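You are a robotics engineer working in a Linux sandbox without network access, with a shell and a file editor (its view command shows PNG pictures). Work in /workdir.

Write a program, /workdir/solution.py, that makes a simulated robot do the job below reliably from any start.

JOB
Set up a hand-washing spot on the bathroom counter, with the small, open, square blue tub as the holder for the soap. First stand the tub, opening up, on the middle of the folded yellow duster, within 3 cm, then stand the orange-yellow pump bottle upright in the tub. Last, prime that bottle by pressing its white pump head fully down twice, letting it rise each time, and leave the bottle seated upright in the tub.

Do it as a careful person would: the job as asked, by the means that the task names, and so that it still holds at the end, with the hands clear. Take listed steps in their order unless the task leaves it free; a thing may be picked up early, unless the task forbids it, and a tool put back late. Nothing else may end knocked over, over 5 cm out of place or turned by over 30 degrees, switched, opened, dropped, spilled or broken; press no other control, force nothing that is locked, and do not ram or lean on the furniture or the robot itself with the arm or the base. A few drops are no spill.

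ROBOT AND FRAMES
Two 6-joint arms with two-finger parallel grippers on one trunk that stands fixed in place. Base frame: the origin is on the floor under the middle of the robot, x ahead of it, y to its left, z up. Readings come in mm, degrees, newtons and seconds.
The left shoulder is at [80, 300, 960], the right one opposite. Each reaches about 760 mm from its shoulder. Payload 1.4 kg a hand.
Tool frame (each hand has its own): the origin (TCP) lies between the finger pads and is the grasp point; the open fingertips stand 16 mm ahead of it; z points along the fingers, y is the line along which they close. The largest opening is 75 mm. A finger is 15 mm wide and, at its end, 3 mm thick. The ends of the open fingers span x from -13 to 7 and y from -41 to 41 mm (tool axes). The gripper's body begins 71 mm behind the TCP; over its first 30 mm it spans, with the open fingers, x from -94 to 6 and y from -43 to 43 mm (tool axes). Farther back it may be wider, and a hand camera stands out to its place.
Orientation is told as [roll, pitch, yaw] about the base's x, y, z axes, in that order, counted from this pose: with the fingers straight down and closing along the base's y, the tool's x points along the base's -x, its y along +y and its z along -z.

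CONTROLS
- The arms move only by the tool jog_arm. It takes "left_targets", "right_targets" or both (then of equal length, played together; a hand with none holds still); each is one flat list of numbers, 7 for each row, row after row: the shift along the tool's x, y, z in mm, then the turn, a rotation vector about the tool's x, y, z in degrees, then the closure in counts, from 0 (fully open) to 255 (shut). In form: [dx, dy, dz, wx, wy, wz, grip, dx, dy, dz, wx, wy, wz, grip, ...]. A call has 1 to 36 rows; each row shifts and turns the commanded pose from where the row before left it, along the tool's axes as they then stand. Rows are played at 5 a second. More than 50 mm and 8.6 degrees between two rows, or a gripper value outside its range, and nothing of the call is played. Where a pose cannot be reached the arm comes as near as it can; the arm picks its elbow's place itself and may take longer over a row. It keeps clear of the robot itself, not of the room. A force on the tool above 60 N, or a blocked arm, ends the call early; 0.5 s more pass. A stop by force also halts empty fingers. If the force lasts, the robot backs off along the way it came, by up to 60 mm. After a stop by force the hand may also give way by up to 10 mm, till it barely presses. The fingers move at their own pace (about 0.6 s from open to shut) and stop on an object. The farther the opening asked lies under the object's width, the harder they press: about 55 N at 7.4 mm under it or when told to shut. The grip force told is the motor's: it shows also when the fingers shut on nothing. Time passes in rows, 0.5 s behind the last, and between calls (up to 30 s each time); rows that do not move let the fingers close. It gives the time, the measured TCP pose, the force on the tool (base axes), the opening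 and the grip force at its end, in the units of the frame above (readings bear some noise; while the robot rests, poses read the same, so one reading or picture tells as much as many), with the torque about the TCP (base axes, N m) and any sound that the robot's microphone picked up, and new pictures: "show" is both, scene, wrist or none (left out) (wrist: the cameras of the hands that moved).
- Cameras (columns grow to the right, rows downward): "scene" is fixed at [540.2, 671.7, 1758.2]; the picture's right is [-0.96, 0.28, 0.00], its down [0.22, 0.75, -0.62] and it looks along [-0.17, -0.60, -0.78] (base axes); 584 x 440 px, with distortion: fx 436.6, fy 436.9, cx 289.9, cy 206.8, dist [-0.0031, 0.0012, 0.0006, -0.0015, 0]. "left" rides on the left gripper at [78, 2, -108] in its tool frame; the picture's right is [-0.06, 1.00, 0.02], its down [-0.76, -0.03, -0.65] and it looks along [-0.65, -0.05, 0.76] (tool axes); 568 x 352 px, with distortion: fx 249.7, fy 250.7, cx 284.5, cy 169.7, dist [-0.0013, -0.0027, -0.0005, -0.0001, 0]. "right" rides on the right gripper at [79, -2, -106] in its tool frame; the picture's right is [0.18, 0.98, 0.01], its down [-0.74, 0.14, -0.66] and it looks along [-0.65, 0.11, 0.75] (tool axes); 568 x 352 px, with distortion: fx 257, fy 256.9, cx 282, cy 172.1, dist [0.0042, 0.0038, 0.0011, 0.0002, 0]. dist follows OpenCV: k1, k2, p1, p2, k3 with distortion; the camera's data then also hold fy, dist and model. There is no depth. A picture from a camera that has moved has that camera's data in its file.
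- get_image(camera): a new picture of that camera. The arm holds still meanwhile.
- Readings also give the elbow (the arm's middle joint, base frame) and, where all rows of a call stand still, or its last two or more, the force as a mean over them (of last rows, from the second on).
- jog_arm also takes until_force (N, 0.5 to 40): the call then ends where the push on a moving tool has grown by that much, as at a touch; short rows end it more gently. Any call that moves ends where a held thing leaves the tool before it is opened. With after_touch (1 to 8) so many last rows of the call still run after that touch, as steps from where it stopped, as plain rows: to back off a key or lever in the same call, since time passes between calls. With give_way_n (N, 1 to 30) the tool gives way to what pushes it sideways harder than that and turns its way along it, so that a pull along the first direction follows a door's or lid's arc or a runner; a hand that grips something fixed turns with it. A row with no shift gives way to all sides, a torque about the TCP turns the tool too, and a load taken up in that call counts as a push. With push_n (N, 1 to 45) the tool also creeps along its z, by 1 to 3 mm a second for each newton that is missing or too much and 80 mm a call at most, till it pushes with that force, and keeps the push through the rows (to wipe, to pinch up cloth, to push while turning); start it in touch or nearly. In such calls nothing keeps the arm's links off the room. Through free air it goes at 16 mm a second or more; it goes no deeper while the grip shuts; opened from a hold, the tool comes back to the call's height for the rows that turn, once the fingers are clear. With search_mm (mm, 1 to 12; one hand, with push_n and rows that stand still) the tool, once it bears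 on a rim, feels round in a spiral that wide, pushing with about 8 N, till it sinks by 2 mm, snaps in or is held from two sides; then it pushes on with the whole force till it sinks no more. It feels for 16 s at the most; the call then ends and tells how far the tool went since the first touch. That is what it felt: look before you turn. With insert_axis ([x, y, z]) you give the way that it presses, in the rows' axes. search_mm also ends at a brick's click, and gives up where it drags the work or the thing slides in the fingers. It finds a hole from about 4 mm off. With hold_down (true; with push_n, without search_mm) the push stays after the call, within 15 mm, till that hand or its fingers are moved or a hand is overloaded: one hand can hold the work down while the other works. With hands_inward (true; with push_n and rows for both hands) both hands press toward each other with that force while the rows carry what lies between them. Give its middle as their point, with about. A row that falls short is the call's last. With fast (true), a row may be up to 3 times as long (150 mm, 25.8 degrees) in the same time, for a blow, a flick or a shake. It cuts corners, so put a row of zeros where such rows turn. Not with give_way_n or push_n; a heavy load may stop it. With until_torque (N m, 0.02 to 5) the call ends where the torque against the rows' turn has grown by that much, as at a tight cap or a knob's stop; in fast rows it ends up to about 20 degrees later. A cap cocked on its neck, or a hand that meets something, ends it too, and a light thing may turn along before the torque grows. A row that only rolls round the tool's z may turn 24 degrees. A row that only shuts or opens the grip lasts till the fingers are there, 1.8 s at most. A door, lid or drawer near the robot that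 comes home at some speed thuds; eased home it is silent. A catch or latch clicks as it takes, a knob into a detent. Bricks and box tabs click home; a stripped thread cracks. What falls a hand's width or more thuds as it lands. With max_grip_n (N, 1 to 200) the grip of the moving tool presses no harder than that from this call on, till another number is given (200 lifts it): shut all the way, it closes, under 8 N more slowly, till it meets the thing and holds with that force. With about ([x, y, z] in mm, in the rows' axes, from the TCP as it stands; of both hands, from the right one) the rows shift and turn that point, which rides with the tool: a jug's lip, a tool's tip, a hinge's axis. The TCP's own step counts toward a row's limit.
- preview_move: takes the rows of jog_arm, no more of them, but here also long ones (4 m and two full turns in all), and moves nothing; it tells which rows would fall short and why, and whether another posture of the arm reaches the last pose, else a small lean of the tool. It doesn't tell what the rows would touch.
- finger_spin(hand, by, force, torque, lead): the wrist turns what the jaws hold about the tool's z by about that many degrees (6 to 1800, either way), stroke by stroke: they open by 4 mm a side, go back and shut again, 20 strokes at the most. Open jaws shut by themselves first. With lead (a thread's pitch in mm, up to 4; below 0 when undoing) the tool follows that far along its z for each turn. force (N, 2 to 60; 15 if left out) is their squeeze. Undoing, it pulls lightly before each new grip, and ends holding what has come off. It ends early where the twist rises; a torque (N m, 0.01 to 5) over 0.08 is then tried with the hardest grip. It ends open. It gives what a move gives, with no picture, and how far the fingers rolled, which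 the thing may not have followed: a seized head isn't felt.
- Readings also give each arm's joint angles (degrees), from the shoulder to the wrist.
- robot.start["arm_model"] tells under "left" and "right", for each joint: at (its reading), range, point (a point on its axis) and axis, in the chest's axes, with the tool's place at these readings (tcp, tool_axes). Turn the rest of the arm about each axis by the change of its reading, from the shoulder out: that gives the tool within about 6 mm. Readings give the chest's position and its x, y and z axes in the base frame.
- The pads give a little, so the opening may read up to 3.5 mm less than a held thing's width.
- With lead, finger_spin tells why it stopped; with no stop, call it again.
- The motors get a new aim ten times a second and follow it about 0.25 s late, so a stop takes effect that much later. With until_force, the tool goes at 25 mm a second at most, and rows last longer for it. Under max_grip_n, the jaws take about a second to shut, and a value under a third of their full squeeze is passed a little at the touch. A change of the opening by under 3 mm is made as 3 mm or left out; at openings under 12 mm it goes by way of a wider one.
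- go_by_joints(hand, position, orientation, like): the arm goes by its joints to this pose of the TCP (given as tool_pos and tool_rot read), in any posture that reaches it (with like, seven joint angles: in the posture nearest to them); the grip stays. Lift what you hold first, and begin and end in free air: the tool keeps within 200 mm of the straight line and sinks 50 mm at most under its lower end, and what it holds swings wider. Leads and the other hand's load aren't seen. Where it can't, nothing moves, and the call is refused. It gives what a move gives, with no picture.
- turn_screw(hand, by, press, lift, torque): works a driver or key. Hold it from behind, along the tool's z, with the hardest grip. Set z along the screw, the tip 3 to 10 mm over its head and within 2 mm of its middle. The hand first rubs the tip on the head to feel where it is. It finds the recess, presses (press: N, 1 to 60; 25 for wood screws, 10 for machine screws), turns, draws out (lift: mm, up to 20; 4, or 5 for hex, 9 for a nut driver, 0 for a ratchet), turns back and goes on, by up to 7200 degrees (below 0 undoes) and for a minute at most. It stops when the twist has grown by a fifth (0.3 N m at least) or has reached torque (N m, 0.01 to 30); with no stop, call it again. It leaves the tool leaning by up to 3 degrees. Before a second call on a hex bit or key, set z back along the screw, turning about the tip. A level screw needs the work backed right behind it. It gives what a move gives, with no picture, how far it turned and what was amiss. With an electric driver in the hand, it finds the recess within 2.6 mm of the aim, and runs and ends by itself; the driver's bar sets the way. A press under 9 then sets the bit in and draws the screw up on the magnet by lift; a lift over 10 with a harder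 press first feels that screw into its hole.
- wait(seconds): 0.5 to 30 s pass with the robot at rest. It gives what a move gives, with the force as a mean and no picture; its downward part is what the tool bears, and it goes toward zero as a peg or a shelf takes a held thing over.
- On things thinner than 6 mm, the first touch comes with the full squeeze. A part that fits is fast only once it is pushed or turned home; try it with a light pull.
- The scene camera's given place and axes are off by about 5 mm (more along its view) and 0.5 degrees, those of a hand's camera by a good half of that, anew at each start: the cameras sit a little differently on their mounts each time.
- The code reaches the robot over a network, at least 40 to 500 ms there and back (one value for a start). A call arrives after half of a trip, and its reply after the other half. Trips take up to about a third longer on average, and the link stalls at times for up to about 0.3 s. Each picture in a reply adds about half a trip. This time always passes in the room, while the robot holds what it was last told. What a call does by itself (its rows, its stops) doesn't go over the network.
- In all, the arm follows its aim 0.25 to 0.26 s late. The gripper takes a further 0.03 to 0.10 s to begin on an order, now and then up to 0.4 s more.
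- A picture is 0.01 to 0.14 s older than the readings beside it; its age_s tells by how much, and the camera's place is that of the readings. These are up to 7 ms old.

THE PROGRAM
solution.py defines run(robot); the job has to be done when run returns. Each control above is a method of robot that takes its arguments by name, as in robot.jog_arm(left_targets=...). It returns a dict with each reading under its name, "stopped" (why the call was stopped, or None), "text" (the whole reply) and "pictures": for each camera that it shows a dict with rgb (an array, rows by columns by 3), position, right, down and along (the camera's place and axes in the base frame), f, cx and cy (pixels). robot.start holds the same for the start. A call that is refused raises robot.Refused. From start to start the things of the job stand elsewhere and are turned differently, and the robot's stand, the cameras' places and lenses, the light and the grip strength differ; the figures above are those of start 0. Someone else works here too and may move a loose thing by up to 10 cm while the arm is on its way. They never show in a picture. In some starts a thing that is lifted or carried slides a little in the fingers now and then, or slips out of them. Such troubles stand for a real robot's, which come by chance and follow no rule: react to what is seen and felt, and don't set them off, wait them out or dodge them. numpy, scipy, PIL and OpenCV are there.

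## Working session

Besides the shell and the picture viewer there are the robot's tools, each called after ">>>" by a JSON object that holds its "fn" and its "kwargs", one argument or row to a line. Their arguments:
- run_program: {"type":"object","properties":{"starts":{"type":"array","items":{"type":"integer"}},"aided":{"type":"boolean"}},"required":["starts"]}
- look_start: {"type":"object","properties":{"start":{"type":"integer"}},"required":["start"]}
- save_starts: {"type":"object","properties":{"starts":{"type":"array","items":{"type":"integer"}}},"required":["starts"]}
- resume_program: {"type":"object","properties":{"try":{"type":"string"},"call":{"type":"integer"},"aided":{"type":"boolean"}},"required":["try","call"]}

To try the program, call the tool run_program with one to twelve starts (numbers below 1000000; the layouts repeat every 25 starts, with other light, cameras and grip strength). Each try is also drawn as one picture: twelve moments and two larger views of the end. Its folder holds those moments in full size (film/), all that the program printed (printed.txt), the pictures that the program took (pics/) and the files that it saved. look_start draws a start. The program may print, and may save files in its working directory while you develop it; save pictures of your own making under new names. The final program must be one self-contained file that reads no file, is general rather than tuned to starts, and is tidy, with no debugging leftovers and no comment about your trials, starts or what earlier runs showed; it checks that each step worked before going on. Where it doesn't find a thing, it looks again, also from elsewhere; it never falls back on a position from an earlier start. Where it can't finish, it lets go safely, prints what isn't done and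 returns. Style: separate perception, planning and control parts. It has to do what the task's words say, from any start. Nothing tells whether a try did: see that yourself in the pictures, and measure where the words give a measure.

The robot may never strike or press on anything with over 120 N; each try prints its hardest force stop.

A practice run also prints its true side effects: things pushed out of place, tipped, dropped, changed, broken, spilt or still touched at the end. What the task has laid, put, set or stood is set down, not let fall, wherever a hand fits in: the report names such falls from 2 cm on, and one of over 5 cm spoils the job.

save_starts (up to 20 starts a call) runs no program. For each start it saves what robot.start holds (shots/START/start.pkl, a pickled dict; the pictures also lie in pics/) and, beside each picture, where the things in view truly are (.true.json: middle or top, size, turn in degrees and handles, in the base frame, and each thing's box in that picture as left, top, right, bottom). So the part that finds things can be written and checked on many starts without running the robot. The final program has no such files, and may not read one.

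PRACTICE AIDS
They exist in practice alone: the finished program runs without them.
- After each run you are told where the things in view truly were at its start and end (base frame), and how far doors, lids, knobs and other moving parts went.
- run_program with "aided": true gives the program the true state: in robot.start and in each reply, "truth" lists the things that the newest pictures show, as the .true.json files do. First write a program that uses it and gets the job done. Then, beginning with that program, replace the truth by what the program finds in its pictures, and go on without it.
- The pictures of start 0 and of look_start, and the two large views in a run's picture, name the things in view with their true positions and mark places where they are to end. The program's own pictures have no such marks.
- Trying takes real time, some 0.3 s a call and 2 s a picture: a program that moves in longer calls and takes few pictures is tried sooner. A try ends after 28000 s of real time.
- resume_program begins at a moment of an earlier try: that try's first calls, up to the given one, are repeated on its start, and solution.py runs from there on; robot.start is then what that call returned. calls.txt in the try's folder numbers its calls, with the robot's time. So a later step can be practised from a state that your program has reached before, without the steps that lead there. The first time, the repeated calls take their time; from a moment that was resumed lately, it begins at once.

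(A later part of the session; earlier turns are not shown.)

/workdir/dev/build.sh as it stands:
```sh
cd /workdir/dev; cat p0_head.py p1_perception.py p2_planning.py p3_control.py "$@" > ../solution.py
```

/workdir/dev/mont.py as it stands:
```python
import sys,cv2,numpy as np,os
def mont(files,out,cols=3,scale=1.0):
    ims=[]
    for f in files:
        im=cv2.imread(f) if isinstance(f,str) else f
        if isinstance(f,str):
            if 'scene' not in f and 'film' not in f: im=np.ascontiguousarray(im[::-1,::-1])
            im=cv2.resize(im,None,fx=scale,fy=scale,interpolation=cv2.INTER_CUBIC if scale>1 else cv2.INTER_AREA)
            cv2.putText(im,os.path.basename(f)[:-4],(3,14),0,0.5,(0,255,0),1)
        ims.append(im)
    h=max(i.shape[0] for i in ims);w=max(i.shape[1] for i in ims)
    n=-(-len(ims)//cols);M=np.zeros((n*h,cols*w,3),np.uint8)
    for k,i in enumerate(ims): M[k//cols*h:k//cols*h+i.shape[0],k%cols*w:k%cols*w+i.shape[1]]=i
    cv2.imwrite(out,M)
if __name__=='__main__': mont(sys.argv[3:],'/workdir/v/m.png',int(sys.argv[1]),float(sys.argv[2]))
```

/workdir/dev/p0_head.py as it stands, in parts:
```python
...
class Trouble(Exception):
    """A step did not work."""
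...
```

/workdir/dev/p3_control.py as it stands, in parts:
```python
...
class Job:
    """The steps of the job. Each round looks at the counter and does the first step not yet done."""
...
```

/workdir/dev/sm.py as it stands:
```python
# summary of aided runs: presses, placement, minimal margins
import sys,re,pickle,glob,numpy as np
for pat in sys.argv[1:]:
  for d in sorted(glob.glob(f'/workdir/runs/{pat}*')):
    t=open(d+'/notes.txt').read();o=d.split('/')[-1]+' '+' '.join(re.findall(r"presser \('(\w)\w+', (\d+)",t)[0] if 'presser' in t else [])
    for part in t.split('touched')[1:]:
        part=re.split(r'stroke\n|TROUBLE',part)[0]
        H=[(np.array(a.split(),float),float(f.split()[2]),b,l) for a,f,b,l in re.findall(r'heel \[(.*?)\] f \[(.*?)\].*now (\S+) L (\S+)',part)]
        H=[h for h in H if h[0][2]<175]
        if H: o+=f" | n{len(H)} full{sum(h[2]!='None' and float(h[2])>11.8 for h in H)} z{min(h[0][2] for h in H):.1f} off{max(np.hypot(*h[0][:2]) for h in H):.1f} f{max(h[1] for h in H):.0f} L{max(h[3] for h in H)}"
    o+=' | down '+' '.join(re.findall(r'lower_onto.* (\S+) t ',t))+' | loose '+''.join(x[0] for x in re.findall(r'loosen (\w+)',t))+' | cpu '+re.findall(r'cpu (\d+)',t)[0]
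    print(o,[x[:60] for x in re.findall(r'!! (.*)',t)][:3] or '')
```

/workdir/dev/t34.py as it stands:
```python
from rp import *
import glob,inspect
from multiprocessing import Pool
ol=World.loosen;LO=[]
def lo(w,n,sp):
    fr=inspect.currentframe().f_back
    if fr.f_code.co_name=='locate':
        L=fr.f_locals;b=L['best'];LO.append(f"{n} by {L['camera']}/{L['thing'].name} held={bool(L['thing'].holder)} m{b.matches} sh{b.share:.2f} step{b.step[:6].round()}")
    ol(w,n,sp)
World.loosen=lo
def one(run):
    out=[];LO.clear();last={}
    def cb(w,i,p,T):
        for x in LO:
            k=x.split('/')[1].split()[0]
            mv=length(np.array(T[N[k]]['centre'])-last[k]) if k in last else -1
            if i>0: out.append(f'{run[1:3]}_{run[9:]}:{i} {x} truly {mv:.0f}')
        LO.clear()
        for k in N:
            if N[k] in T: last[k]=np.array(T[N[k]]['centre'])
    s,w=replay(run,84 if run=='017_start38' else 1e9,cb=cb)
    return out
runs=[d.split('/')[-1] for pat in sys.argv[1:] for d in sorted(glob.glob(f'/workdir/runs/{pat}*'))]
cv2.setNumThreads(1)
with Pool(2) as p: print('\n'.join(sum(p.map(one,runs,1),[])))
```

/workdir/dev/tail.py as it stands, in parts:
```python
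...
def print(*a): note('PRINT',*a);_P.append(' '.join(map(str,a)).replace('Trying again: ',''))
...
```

```bash
cd /workdir/dev && python sm.py 024; for s in 101 102; do grep -E "transfer|\] pick|\] put|TROUBLE|lower_onto|prime" /workdir/runs/024_start$s/notes.txt | cut -c1-150 | grep -v "\] p[iu][ct]"; done
```

```text
024_start101 l 30 | n5 full3 z158.2 off1.8 f22 L1 | n5 full3 z158.8 off3.2 f24 L1 | down 1.2 -0.7 -1.4 5.5 -0.1 -1.8 | loose  | cpu 12 ['stopped stopped in row 8 (left hand): the held thing left th']
024_start102 l 30 | n5 full3 z158.5 off3.6 f26 L1 | n5 full3 z158.4 off1.8 f25 L1 | down -0.2 -3.3 -5.7 -2.3 -5.9 -3.0 | loose ttt | cpu 15 ['stopped stopped in row 8 (right hand): the held thing left t']
[5] transfer tub right 27 43 -1 [550.    0.  865.7] 31
[34]   lower_onto r [579.2 -36.2 902.1] lag [ 1.5 -0.6 12.4] f [7.7 3.7 5.3] w 2.2 1.2 t 37.8
[43] transfer tub left -58 35 -1 None -3
[77]   lower_onto l [492.8 230.2 920.4] lag [2.8 1.1 7.3] f [1.5 0.7 3. ] w 2.2 -0.7 t 82.9
[86] transfer bottle left 6 69 0 None -3
[99] TROUBLE in move stopped in row 8 (left hand): the held thing left the tool
[106] transfer bottle left 6 69 0 None -3
[132]   lower_onto l [492.3 279.7 975.2] lag [ -6.3   0.3 -11.8] f [ 0.3 -0.5  0.9] w 57.8 -1.4 t 149.2
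[168]   lower_onto l [554.  149.1 956.1] lag [-5.1  2.8 -8.9] f [0.3 0.9 1.6] w 57.6 5.5 t 186.9
[177] transfer tub left -3 25 1 None 2
[203]   lower_onto l [485.3 367.8 918.6] lag [ 0.6 -0.5  3.8] f [4.9 0.4 3. ] w 2.2 -0.1 t 222.3
[212] transfer bottle left 3 69 0 None 2
[237]   lower_onto l [480.7 315.4 975.7] lag [ -6.2   0.  -11.5] f [-3.1  0.4  1.4] w 58.7 -1.8 t 260.0
[246] prime
[5] transfer tub right -6 25 -1 [ 450.  -150.   880.5] 21
[15] TROUBLE in pick the tub is not where it was
[19] transfer tub right -7 25 -1 [ 450. -150.  880.] 21
[52]   lower_onto r [ 471.5 -192.4  919.6] lag [-1.1 -0.4  7.5] f [0.9 0.4 4.9] w 2.3 -0.2 t 66.8
[61] transfer tub left -68 43 -1 None -12
[92]   lower_onto l [449.  171.  931.4] lag [ 3.1  1.2 11.4] f [-0.5 -0.3  3.5] w 2.3 -3.3 t 121.4
[101] transfer bottle left -36 69 0 None -11
[137]   lower_onto l [454.8 216.8 981.3] lag [ -7.    1.9 -10. ] f [-0.5  1.   0.8] w 58.1 -5.7 t 179.0
[178]   lower_onto l [477.4  87.9 962.6] lag [-5.3  4.7 -8. ] f [-0.3  0.7  1.2] w 58.1 -2.3 t 233.3
[187] transfer tub left -11 25 1 None -6
[215]   lower_onto l [452.3 307.3 923.6] lag [4.  0.7 9.8] f [2.2 0.1 6. ] w 2.3 -5.9 t 280.3
[224] transfer bottle right 43 69 0 None 56
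[236] TROUBLE in move stopped in row 8 (right hand): the held thing left the tool
[243] transfer bottle left -16 69 0 None -7
[277]   lower_onto l [444.9 252.8 981.6] lag [ -4.3   1.4 -14.5] f [ 2.  -0.4  2.2] w 52.4 -3.0 t 367.3
[286] prime
```

View /workdir/runs/024_start101/film.png

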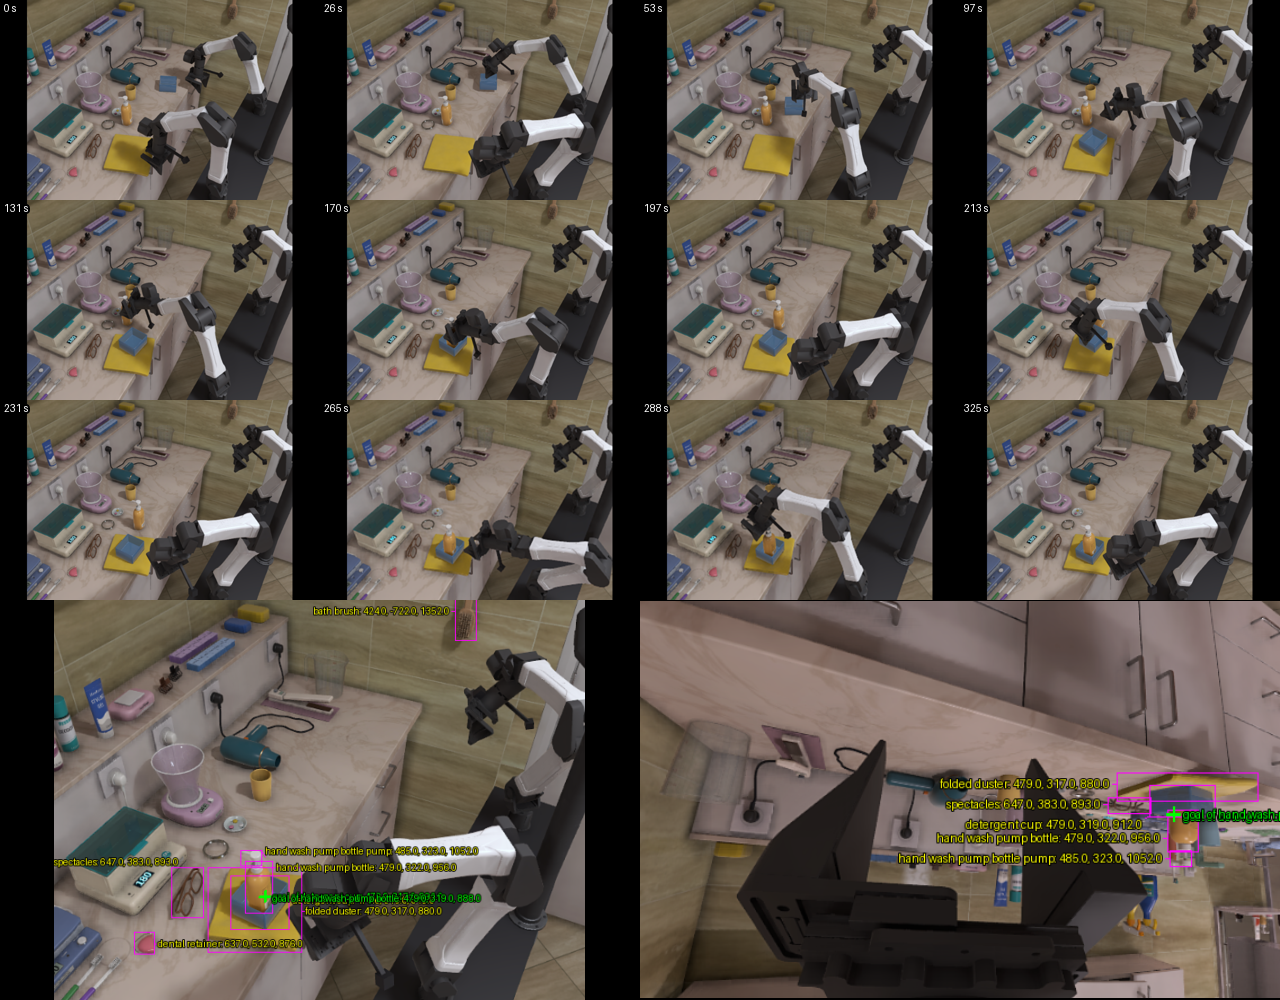

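```bash
cd /workdir/dev && grep -E "^\[(9[5-9]|10[0-6])\]" /workdir/runs/024_start101/notes.txt | sed 's/see z.*| b/see b/' | cut -c1-170; echo; grep -E "^\[(22[4-9]|23[0-9]|24[0-3])\]" /workdir/runs/024_start102/notes.txt | sed 's/see z.*| b/see b/' | cut -c1-170
```

```text
[96]   see b l   [621 158 934] l0.2 e[ 4  1 -6] L0
[97]   settle l [620.8 157.6 952.8] lag [-1.7 -1.1  2.9] f [-3.5  0.4 -1. ] w 75.0  t 105.1
[98]   grip l [620.7 158.  952.3] lag [-1.8 -0.7  2.4] f [-1.8  0.9  1.6] w 57.8 57.8 t 106.4
[99] !! stopped stopped in row 8 (left hand): the held thing left the tool; the commanded pose is now the measured one
[99] TROUBLE in move stopped in row 8 (left hand): the held thing left the tool
[99] PRINT Trying again: stopped in row 8 (left hand): the held thing left the tool
[99] recover
[100]   grip l [ 628.2  156.1 1007.6] lag [0.  0.1 0. ] f [ 0.7  0.3 -0.1] w 22.6 22.6 t 110.4
[101]   grip l [ 628.2  156.1 1007.5] lag [ 0.   0.1 -0.1] f [ 0.2 -1.3 -0.9] w 74.9 74.9 t 111.9
[102]   move l [ 516.8  143.9 1026.2] lag [ 4.3 -0.3  0.3] f [ 4.  -0.8 -0.1] w 74.9  t 114.9
[102] park
[102]   route [[381.0, 272.0, 1061.0], [245.0, 400.0, 1035.0]]
[103]   move l [ 244.1  399.6 1031.7] lag [-0.9 -0.3 -3.1] f [ 0.4 -2.7 -3.4] w 74.9  t 118.6
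[103] park
[106]   see b lrs [620 158 934] l0.0 e[ 4  2 -6] L0
[106] park
[106] park
[106] transfer bottle left 6 69 0 None -3
[106] pick
[106]   route [[241.0, 407.0, 1053.0], [505.0, 146.0, 1008.0], [505.0, 146.0, 978.0]]

[224]   see b rs  [478  86 944] l0.1 e[-6  0 -1] L0
[224] park
[224] park
[224] transfer bottle right 43 69 0 None 56
[224] pick
[224]   route [[322.0, -194.0, 1078.0], [393.0, 8.0, 987.0]]
[225]   move r [390.9   4.2 984.2] lag [-2.3 -4.2 -2.6] f [-4.4 -5.3  0. ] w 74.9  t 296.6
[227]   see b rs  [478  86 945] l0.1 e[-6  0  0] L0
[228]   move r [431.   41.8 969.1] lag [-1.2 -2.4 -1.6] f [-3.1 -2.6  0. ] w 74.9  t 300.2
[228]   settle r [431.   41.8 969.1] lag [-1.2 -2.4 -1.6] f [-3.1 -2.6  0. ] w 74.9  t 300.2
[230]   loosen tub
[230]   see b rs  [478  87 944] l0.1 e[-6  1 -1] L0
[231]   move r [475.5  86.2 964.9] lag [-2.7 -0.5  2.6] f [-4.3 -2.8 -1.2] w 74.9  t 304.0
[231]   settle r [475.5  86.2 964.9] lag [-2.7 -0.5  2.6] f [-4.3 -2.8 -1.2] w 74.9  t 304.0
[233]   loosen tub
[233]   see b rs  [478  86 944] l0.1 e[-6  0 -1] L0
[234]   settle r [479.   86.9 962.6] lag [-1.7 -0.1  2.7] f [-3.8 -2.5  0.3] w 74.9  t 306.6
[235]   grip r [479.1  87.1 962.5] lag [-1.6  0.1  2.6] f [-2.8 -3.3  0.8] w 48.6 48.6 t 308.6
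[236] !! stopped stopped in row 8 (right hand): the held thing left the tool; the commanded pose is now the measured one
[236] TROUBLE in move stopped in row 8 (right hand): the held thing left the tool
[236] PRINT Trying again: stopped in row 8 (right hand): the held thing left the tool
[236] recover
[237]   grip r [ 485.4   92.5 1012.9] lag [0.  0.  0.1] f [-0.4 -0.6  0.4] w 23.9 23.9 t 313.1
[238]   grip r [ 485.3   92.3 1012.7] lag [-0.1 -0.1 -0.1] f [-0.3 -0.9  0. ] w 74.9 74.9 t 314.8
[239]   move r [ 404.3   16.6 1033. ] lag [4.  3.2 1.1] f [ 2.7  3.  -1.1] w 74.9  t 318.0
[239] park
[239] park
[239]   route [[325.0, -192.0, 1064.0], [245.0, -400.0, 1035.0]]
[240]   move r [ 245.6 -398.7 1032. ] lag [ 0.7  1.4 -2.9] f [-1.7  2.6 -4.6] w 74.9  t 322.1
[243]   see b lrs [481  92 945] l0.0 e[-7  0  0] L0
[243] park
[243] park
[243] transfer bottle left -16 69 0 None -7
[243] pick
[243]   route [[307.0, 258.0, 1132.0], [370.0, 124.0, 988.0]]
```

```bash
cd /workdir/dev && python - <<'E'
import pickle
for run,cs in(('024_start101',(98,99,100,120,121)),('024_start102',(235,236,237))):
    s,L,EV=pickle.load(open(f'/workdir/runs/{run}/log.pkl','rb'))
    for c in cs:
        n,k,r=L[c-1]
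        print(run,c,n,{x:r[x] for x in r if 'width' in x or 'grasp' in x},r.get('time_s'))
E
OMP_NUM_THREADS=1 python t34.py 024; grep -E "^\[(227|230|233|243)\].*see" /workdir/runs/024_start102/notes.txt | cut -c1-170; python rp.py 024_start102:227sr,230srS,233s
```

```text
024_start101 98 jog_arm {'left_width': 57.8, 'left_grasp_force': 59.4, 'right_width': 74.9, 'right_grasp_force': 0.1} 106.4
024_start101 99 jog_arm {'left_width': 22.6, 'left_grasp_force': 59.5, 'right_width': 74.9, 'right_grasp_force': 0.0} 109.3
024_start101 100 jog_arm {'left_width': 22.6, 'left_grasp_force': 59.1, 'right_width': 74.9, 'right_grasp_force': 0.0} 110.4
024_start101 120 get_image {} None
024_start101 121 get_image {} None
024_start102 235 jog_arm {'left_width': 74.9, 'left_grasp_force': 0.0, 'right_width': 48.6, 'right_grasp_force': 53.8} 308.6
024_start102 236 jog_arm {'left_width': 74.9, 'left_grasp_force': 0.1, 'right_width': 23.9, 'right_grasp_force': 54.5} 311.8
024_start102 237 jog_arm {'left_width': 74.9, 'left_grasp_force': 0.1, 'right_width': 23.9, 'right_grasp_force': 54.1} 313.1
24_102:15 tub by left/tub held=False m67 sh0.97 step[-7. 85.  1. -1.  0. -2.] truly 0
24_102:230 tub by scene/tub held=False m50 sh0.86 step[ 6.  2. -0. -0.  0.  9.] truly 0
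24_102:233 tub by right/tub held=False m86 sh1.00 step[-9. -1.  4.  0.  1. -6.] truly 0
[227]   see z877 | d s   [443 258 887] l0.5 e[-8  6  1] L | t rs  [444 258 920] l1.3 e[-6  2  0] L1 | b rs  [478  86 945] l0.1 e[-6  0  0] L0
[230]   see z877 | d rs  [443 257 887] l0.5 e[-8  5  1] L | t rs  [451 256 920] l0.9 e[1 0 0] L1 | b rs  [478  87 944] l0.1 e[-6  1 -1] L0
[233]   see z877 | d r   [443 257 887] l0.5 e[-8  5  1] L | t r   [443 256 921] l0.9 e[-7  0  1] L1 | b rs  [478  86 944] l0.1 e[-6  0 -1] L0
[243]   see z877 | d lrs [443 256 887] l0.5 e[-8  4  1] L | t lrs [444 256 921] l1.0 e[-6  0  1] L1 | b lrs [481  92 945] l0.0 e[-7  0  0] L0
024_start102 227 z877 | d s   l1 e[-8  6  1] | t rs  l1 e[-6  2  0] | b rs  l0 e[-6  0  0]
024_start102 230 z877 | d rs  l0 e[-8  5  1] | t rs  l1 e[1 0 0] | b rs  l0 e[-6  1 -1]
024_start102 233 z877 | d r   l0 e[-8  5  1] | t r   l1 e[-7  0  1] | b rs  l0 e[-6  0 -1]
```

View /workdir/v/m.png

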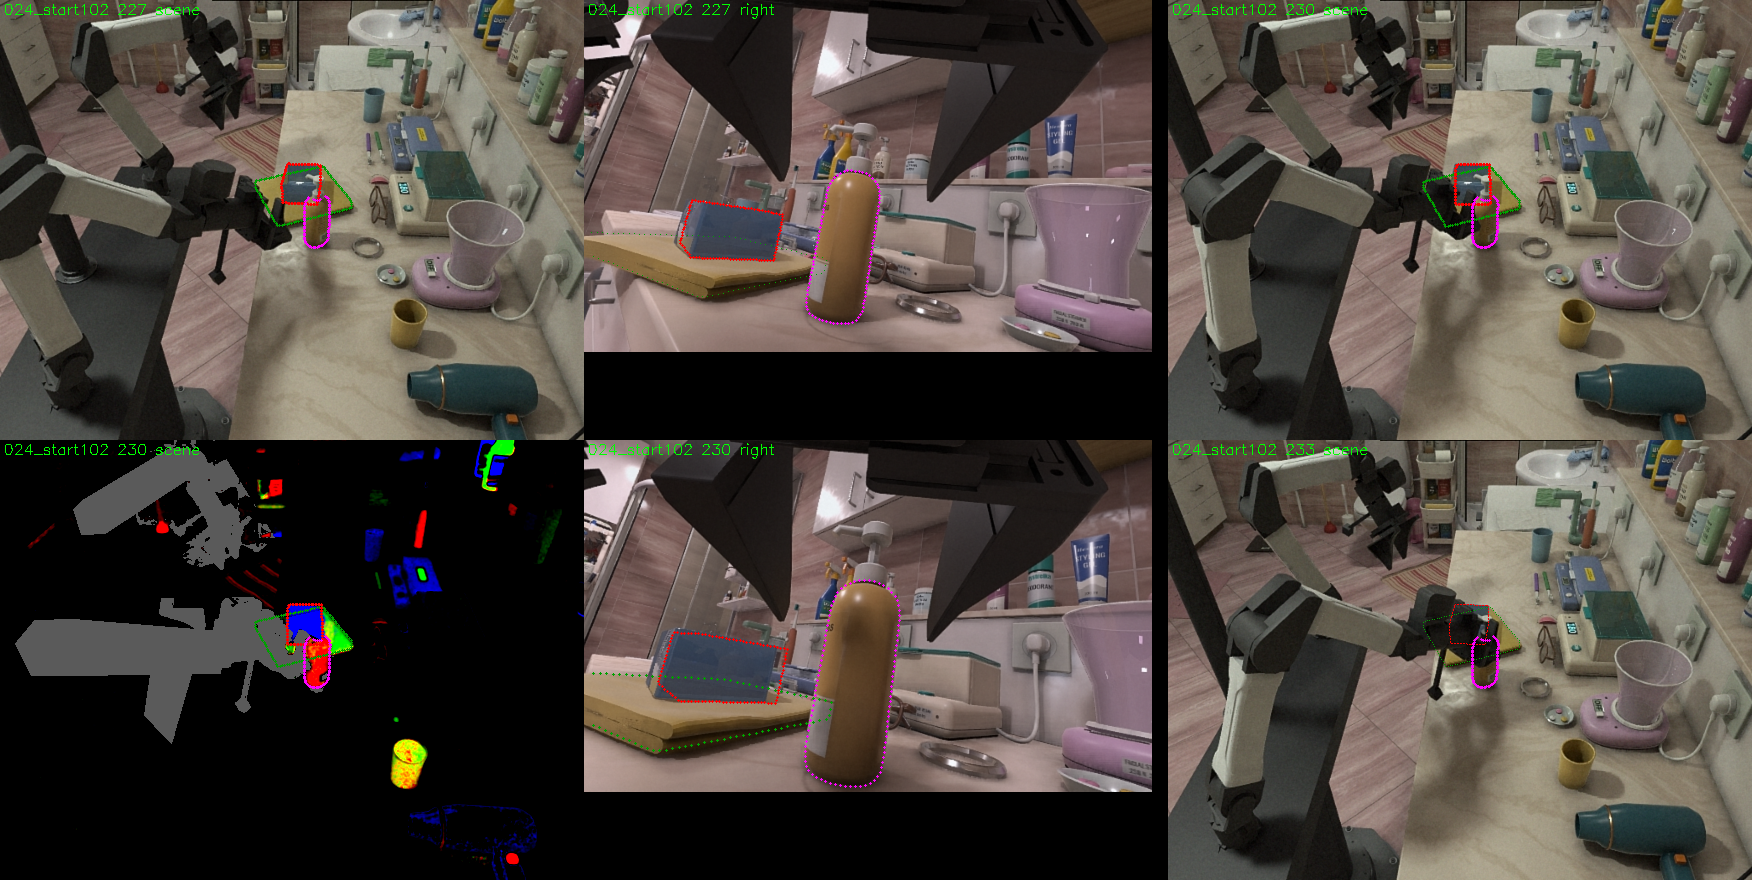

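```bash
cd /workdir/dev && cat > inj2.py <<'E'

_pt=Job.put
def _f(s,grasp,*a):
    if not grasp.wall: raise Trouble('injected')
    return _pt(s,grasp,*a)
Job.put=_f
E
sh build.sh tail.py inj2.py
```

```text
(no output)
```

>>> {"fn": "run_program", "kwargs": {
  "starts": [103],
  "aided": true
}}

```text
start 103: the program ran to its end; ended at 144 s after 175 calls; force stops 0; side effects: none; picture: runs/025_start103/film.png
truly, at the start (base frame, mm): detergent cup middle [495.0, -160.0, 904.0], turned -2.0 degrees; folded duster middle [480.0, 325.0, 886.0]; hand wash pump bottle middle [525.0, 147.0, 944.0], turned -120.0 degrees; washer cup top [495.0, -160.0, 880.0], turned -2.0 degrees; hand wash pump bottle pump middle [521.0, 150.0, 1040.0], slid to -0.0 (shut 0.0, open 12.0); spectacles middle [623.0, 365.0, 897.0], turned -83.0 degrees; dental retainer middle [575.0, 517.0, 881.0], turned 27.0 degrees; counter top right drawer middle [670.0, -435.0, 707.0], slid to 0.0 (shut 0.0, open 391.0); silver bangle middle [673.0, 220.0, 880.0], turned 11.0 degrees; ultrasonic cleaner start button middle [685.0, 327.0, 923.0], slid to -0.0 (shut 0.0, open 3.0); tablet middle [631.0, 78.0, 882.0], turned 12.0 degrees; tablet middle [624.0, 53.0, 882.0], turned -96.0 degrees; pill dish middle [634.0, 65.0, 882.0], turned 12.0 degrees; hair dryer middle [782.0, -194.0, 914.0], turned -83.0 degrees; counter left door middle [397.0, 317.0, 464.0], turned to 0.0 degrees (shut 0.0, open 105.0); hair dryer cord middle [841.0, -313.0, 891.0]
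truly, at the end (base frame, mm): detergent cup middle [482.0, 324.0, 922.0], turned 95.0 degrees; folded duster middle [480.0, 325.0, 886.0]; hand wash pump bottle middle [543.0, 140.0, 944.0], turned -121.0 degrees; washer cup top [483.0, 324.0, 898.0], turned 95.0 degrees; hand wash pump bottle pump middle [538.0, 143.0, 1040.0], slid to -0.0 (shut 0.0, open 12.0); dental retainer middle [575.0, 517.0, 881.0], turned 27.0 degrees; spectacles middle [623.0, 365.0, 897.0], turned -83.0 degrees
truly, parts that move: hand wash pump bottle pump slides from 0 (shut) to 12 (open) mm: -0 at the start, -0 to -0 on the way, -0 at the end; counter top right drawer slides from 0 (shut) to 391 (open) mm: 0 at the start, 0 to 0 on the way, 0 at the end; ultrasonic cleaner start button slides from 0 (shut) to 3 (open) mm: -0 at the start, -0 to -0 on the way, -0 at the end; counter left door turns from 0 (shut) to 105 (open) degrees: 0 at the start, 0 to 0 on the way, 0 at the end; facial steamer switch slides from 0 (shut) to 12 (open) mm: 0 at the start, 0 to 0 on the way, 0 at the end; hair dryer switch slides from 0 (shut) to 18 (open) mm: 0 at the start, 0 to 0 on the way, 0 at the end; ultrasonic cleaner lid turns from 0 (shut) to 98 (open) degrees: -0 at the start, -0 to -0 on the way, -0 at the end; ultraviolet steriliser start button slides from 0 (shut) to 3 (open) mm: -0 at the start, -0 to -0 on the way, -0 at the end
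injected x12 / Not done: stand the bottle in the tub; press the pump twice x1
```

```bash
cd /workdir/dev && sh build.sh tail.py; df -h /workdir | tail -1; du -sh /workdir/runs
```

```text
/dev/vda        252G  8.6G   73G  11% /
6.7G	/workdir/runs
```

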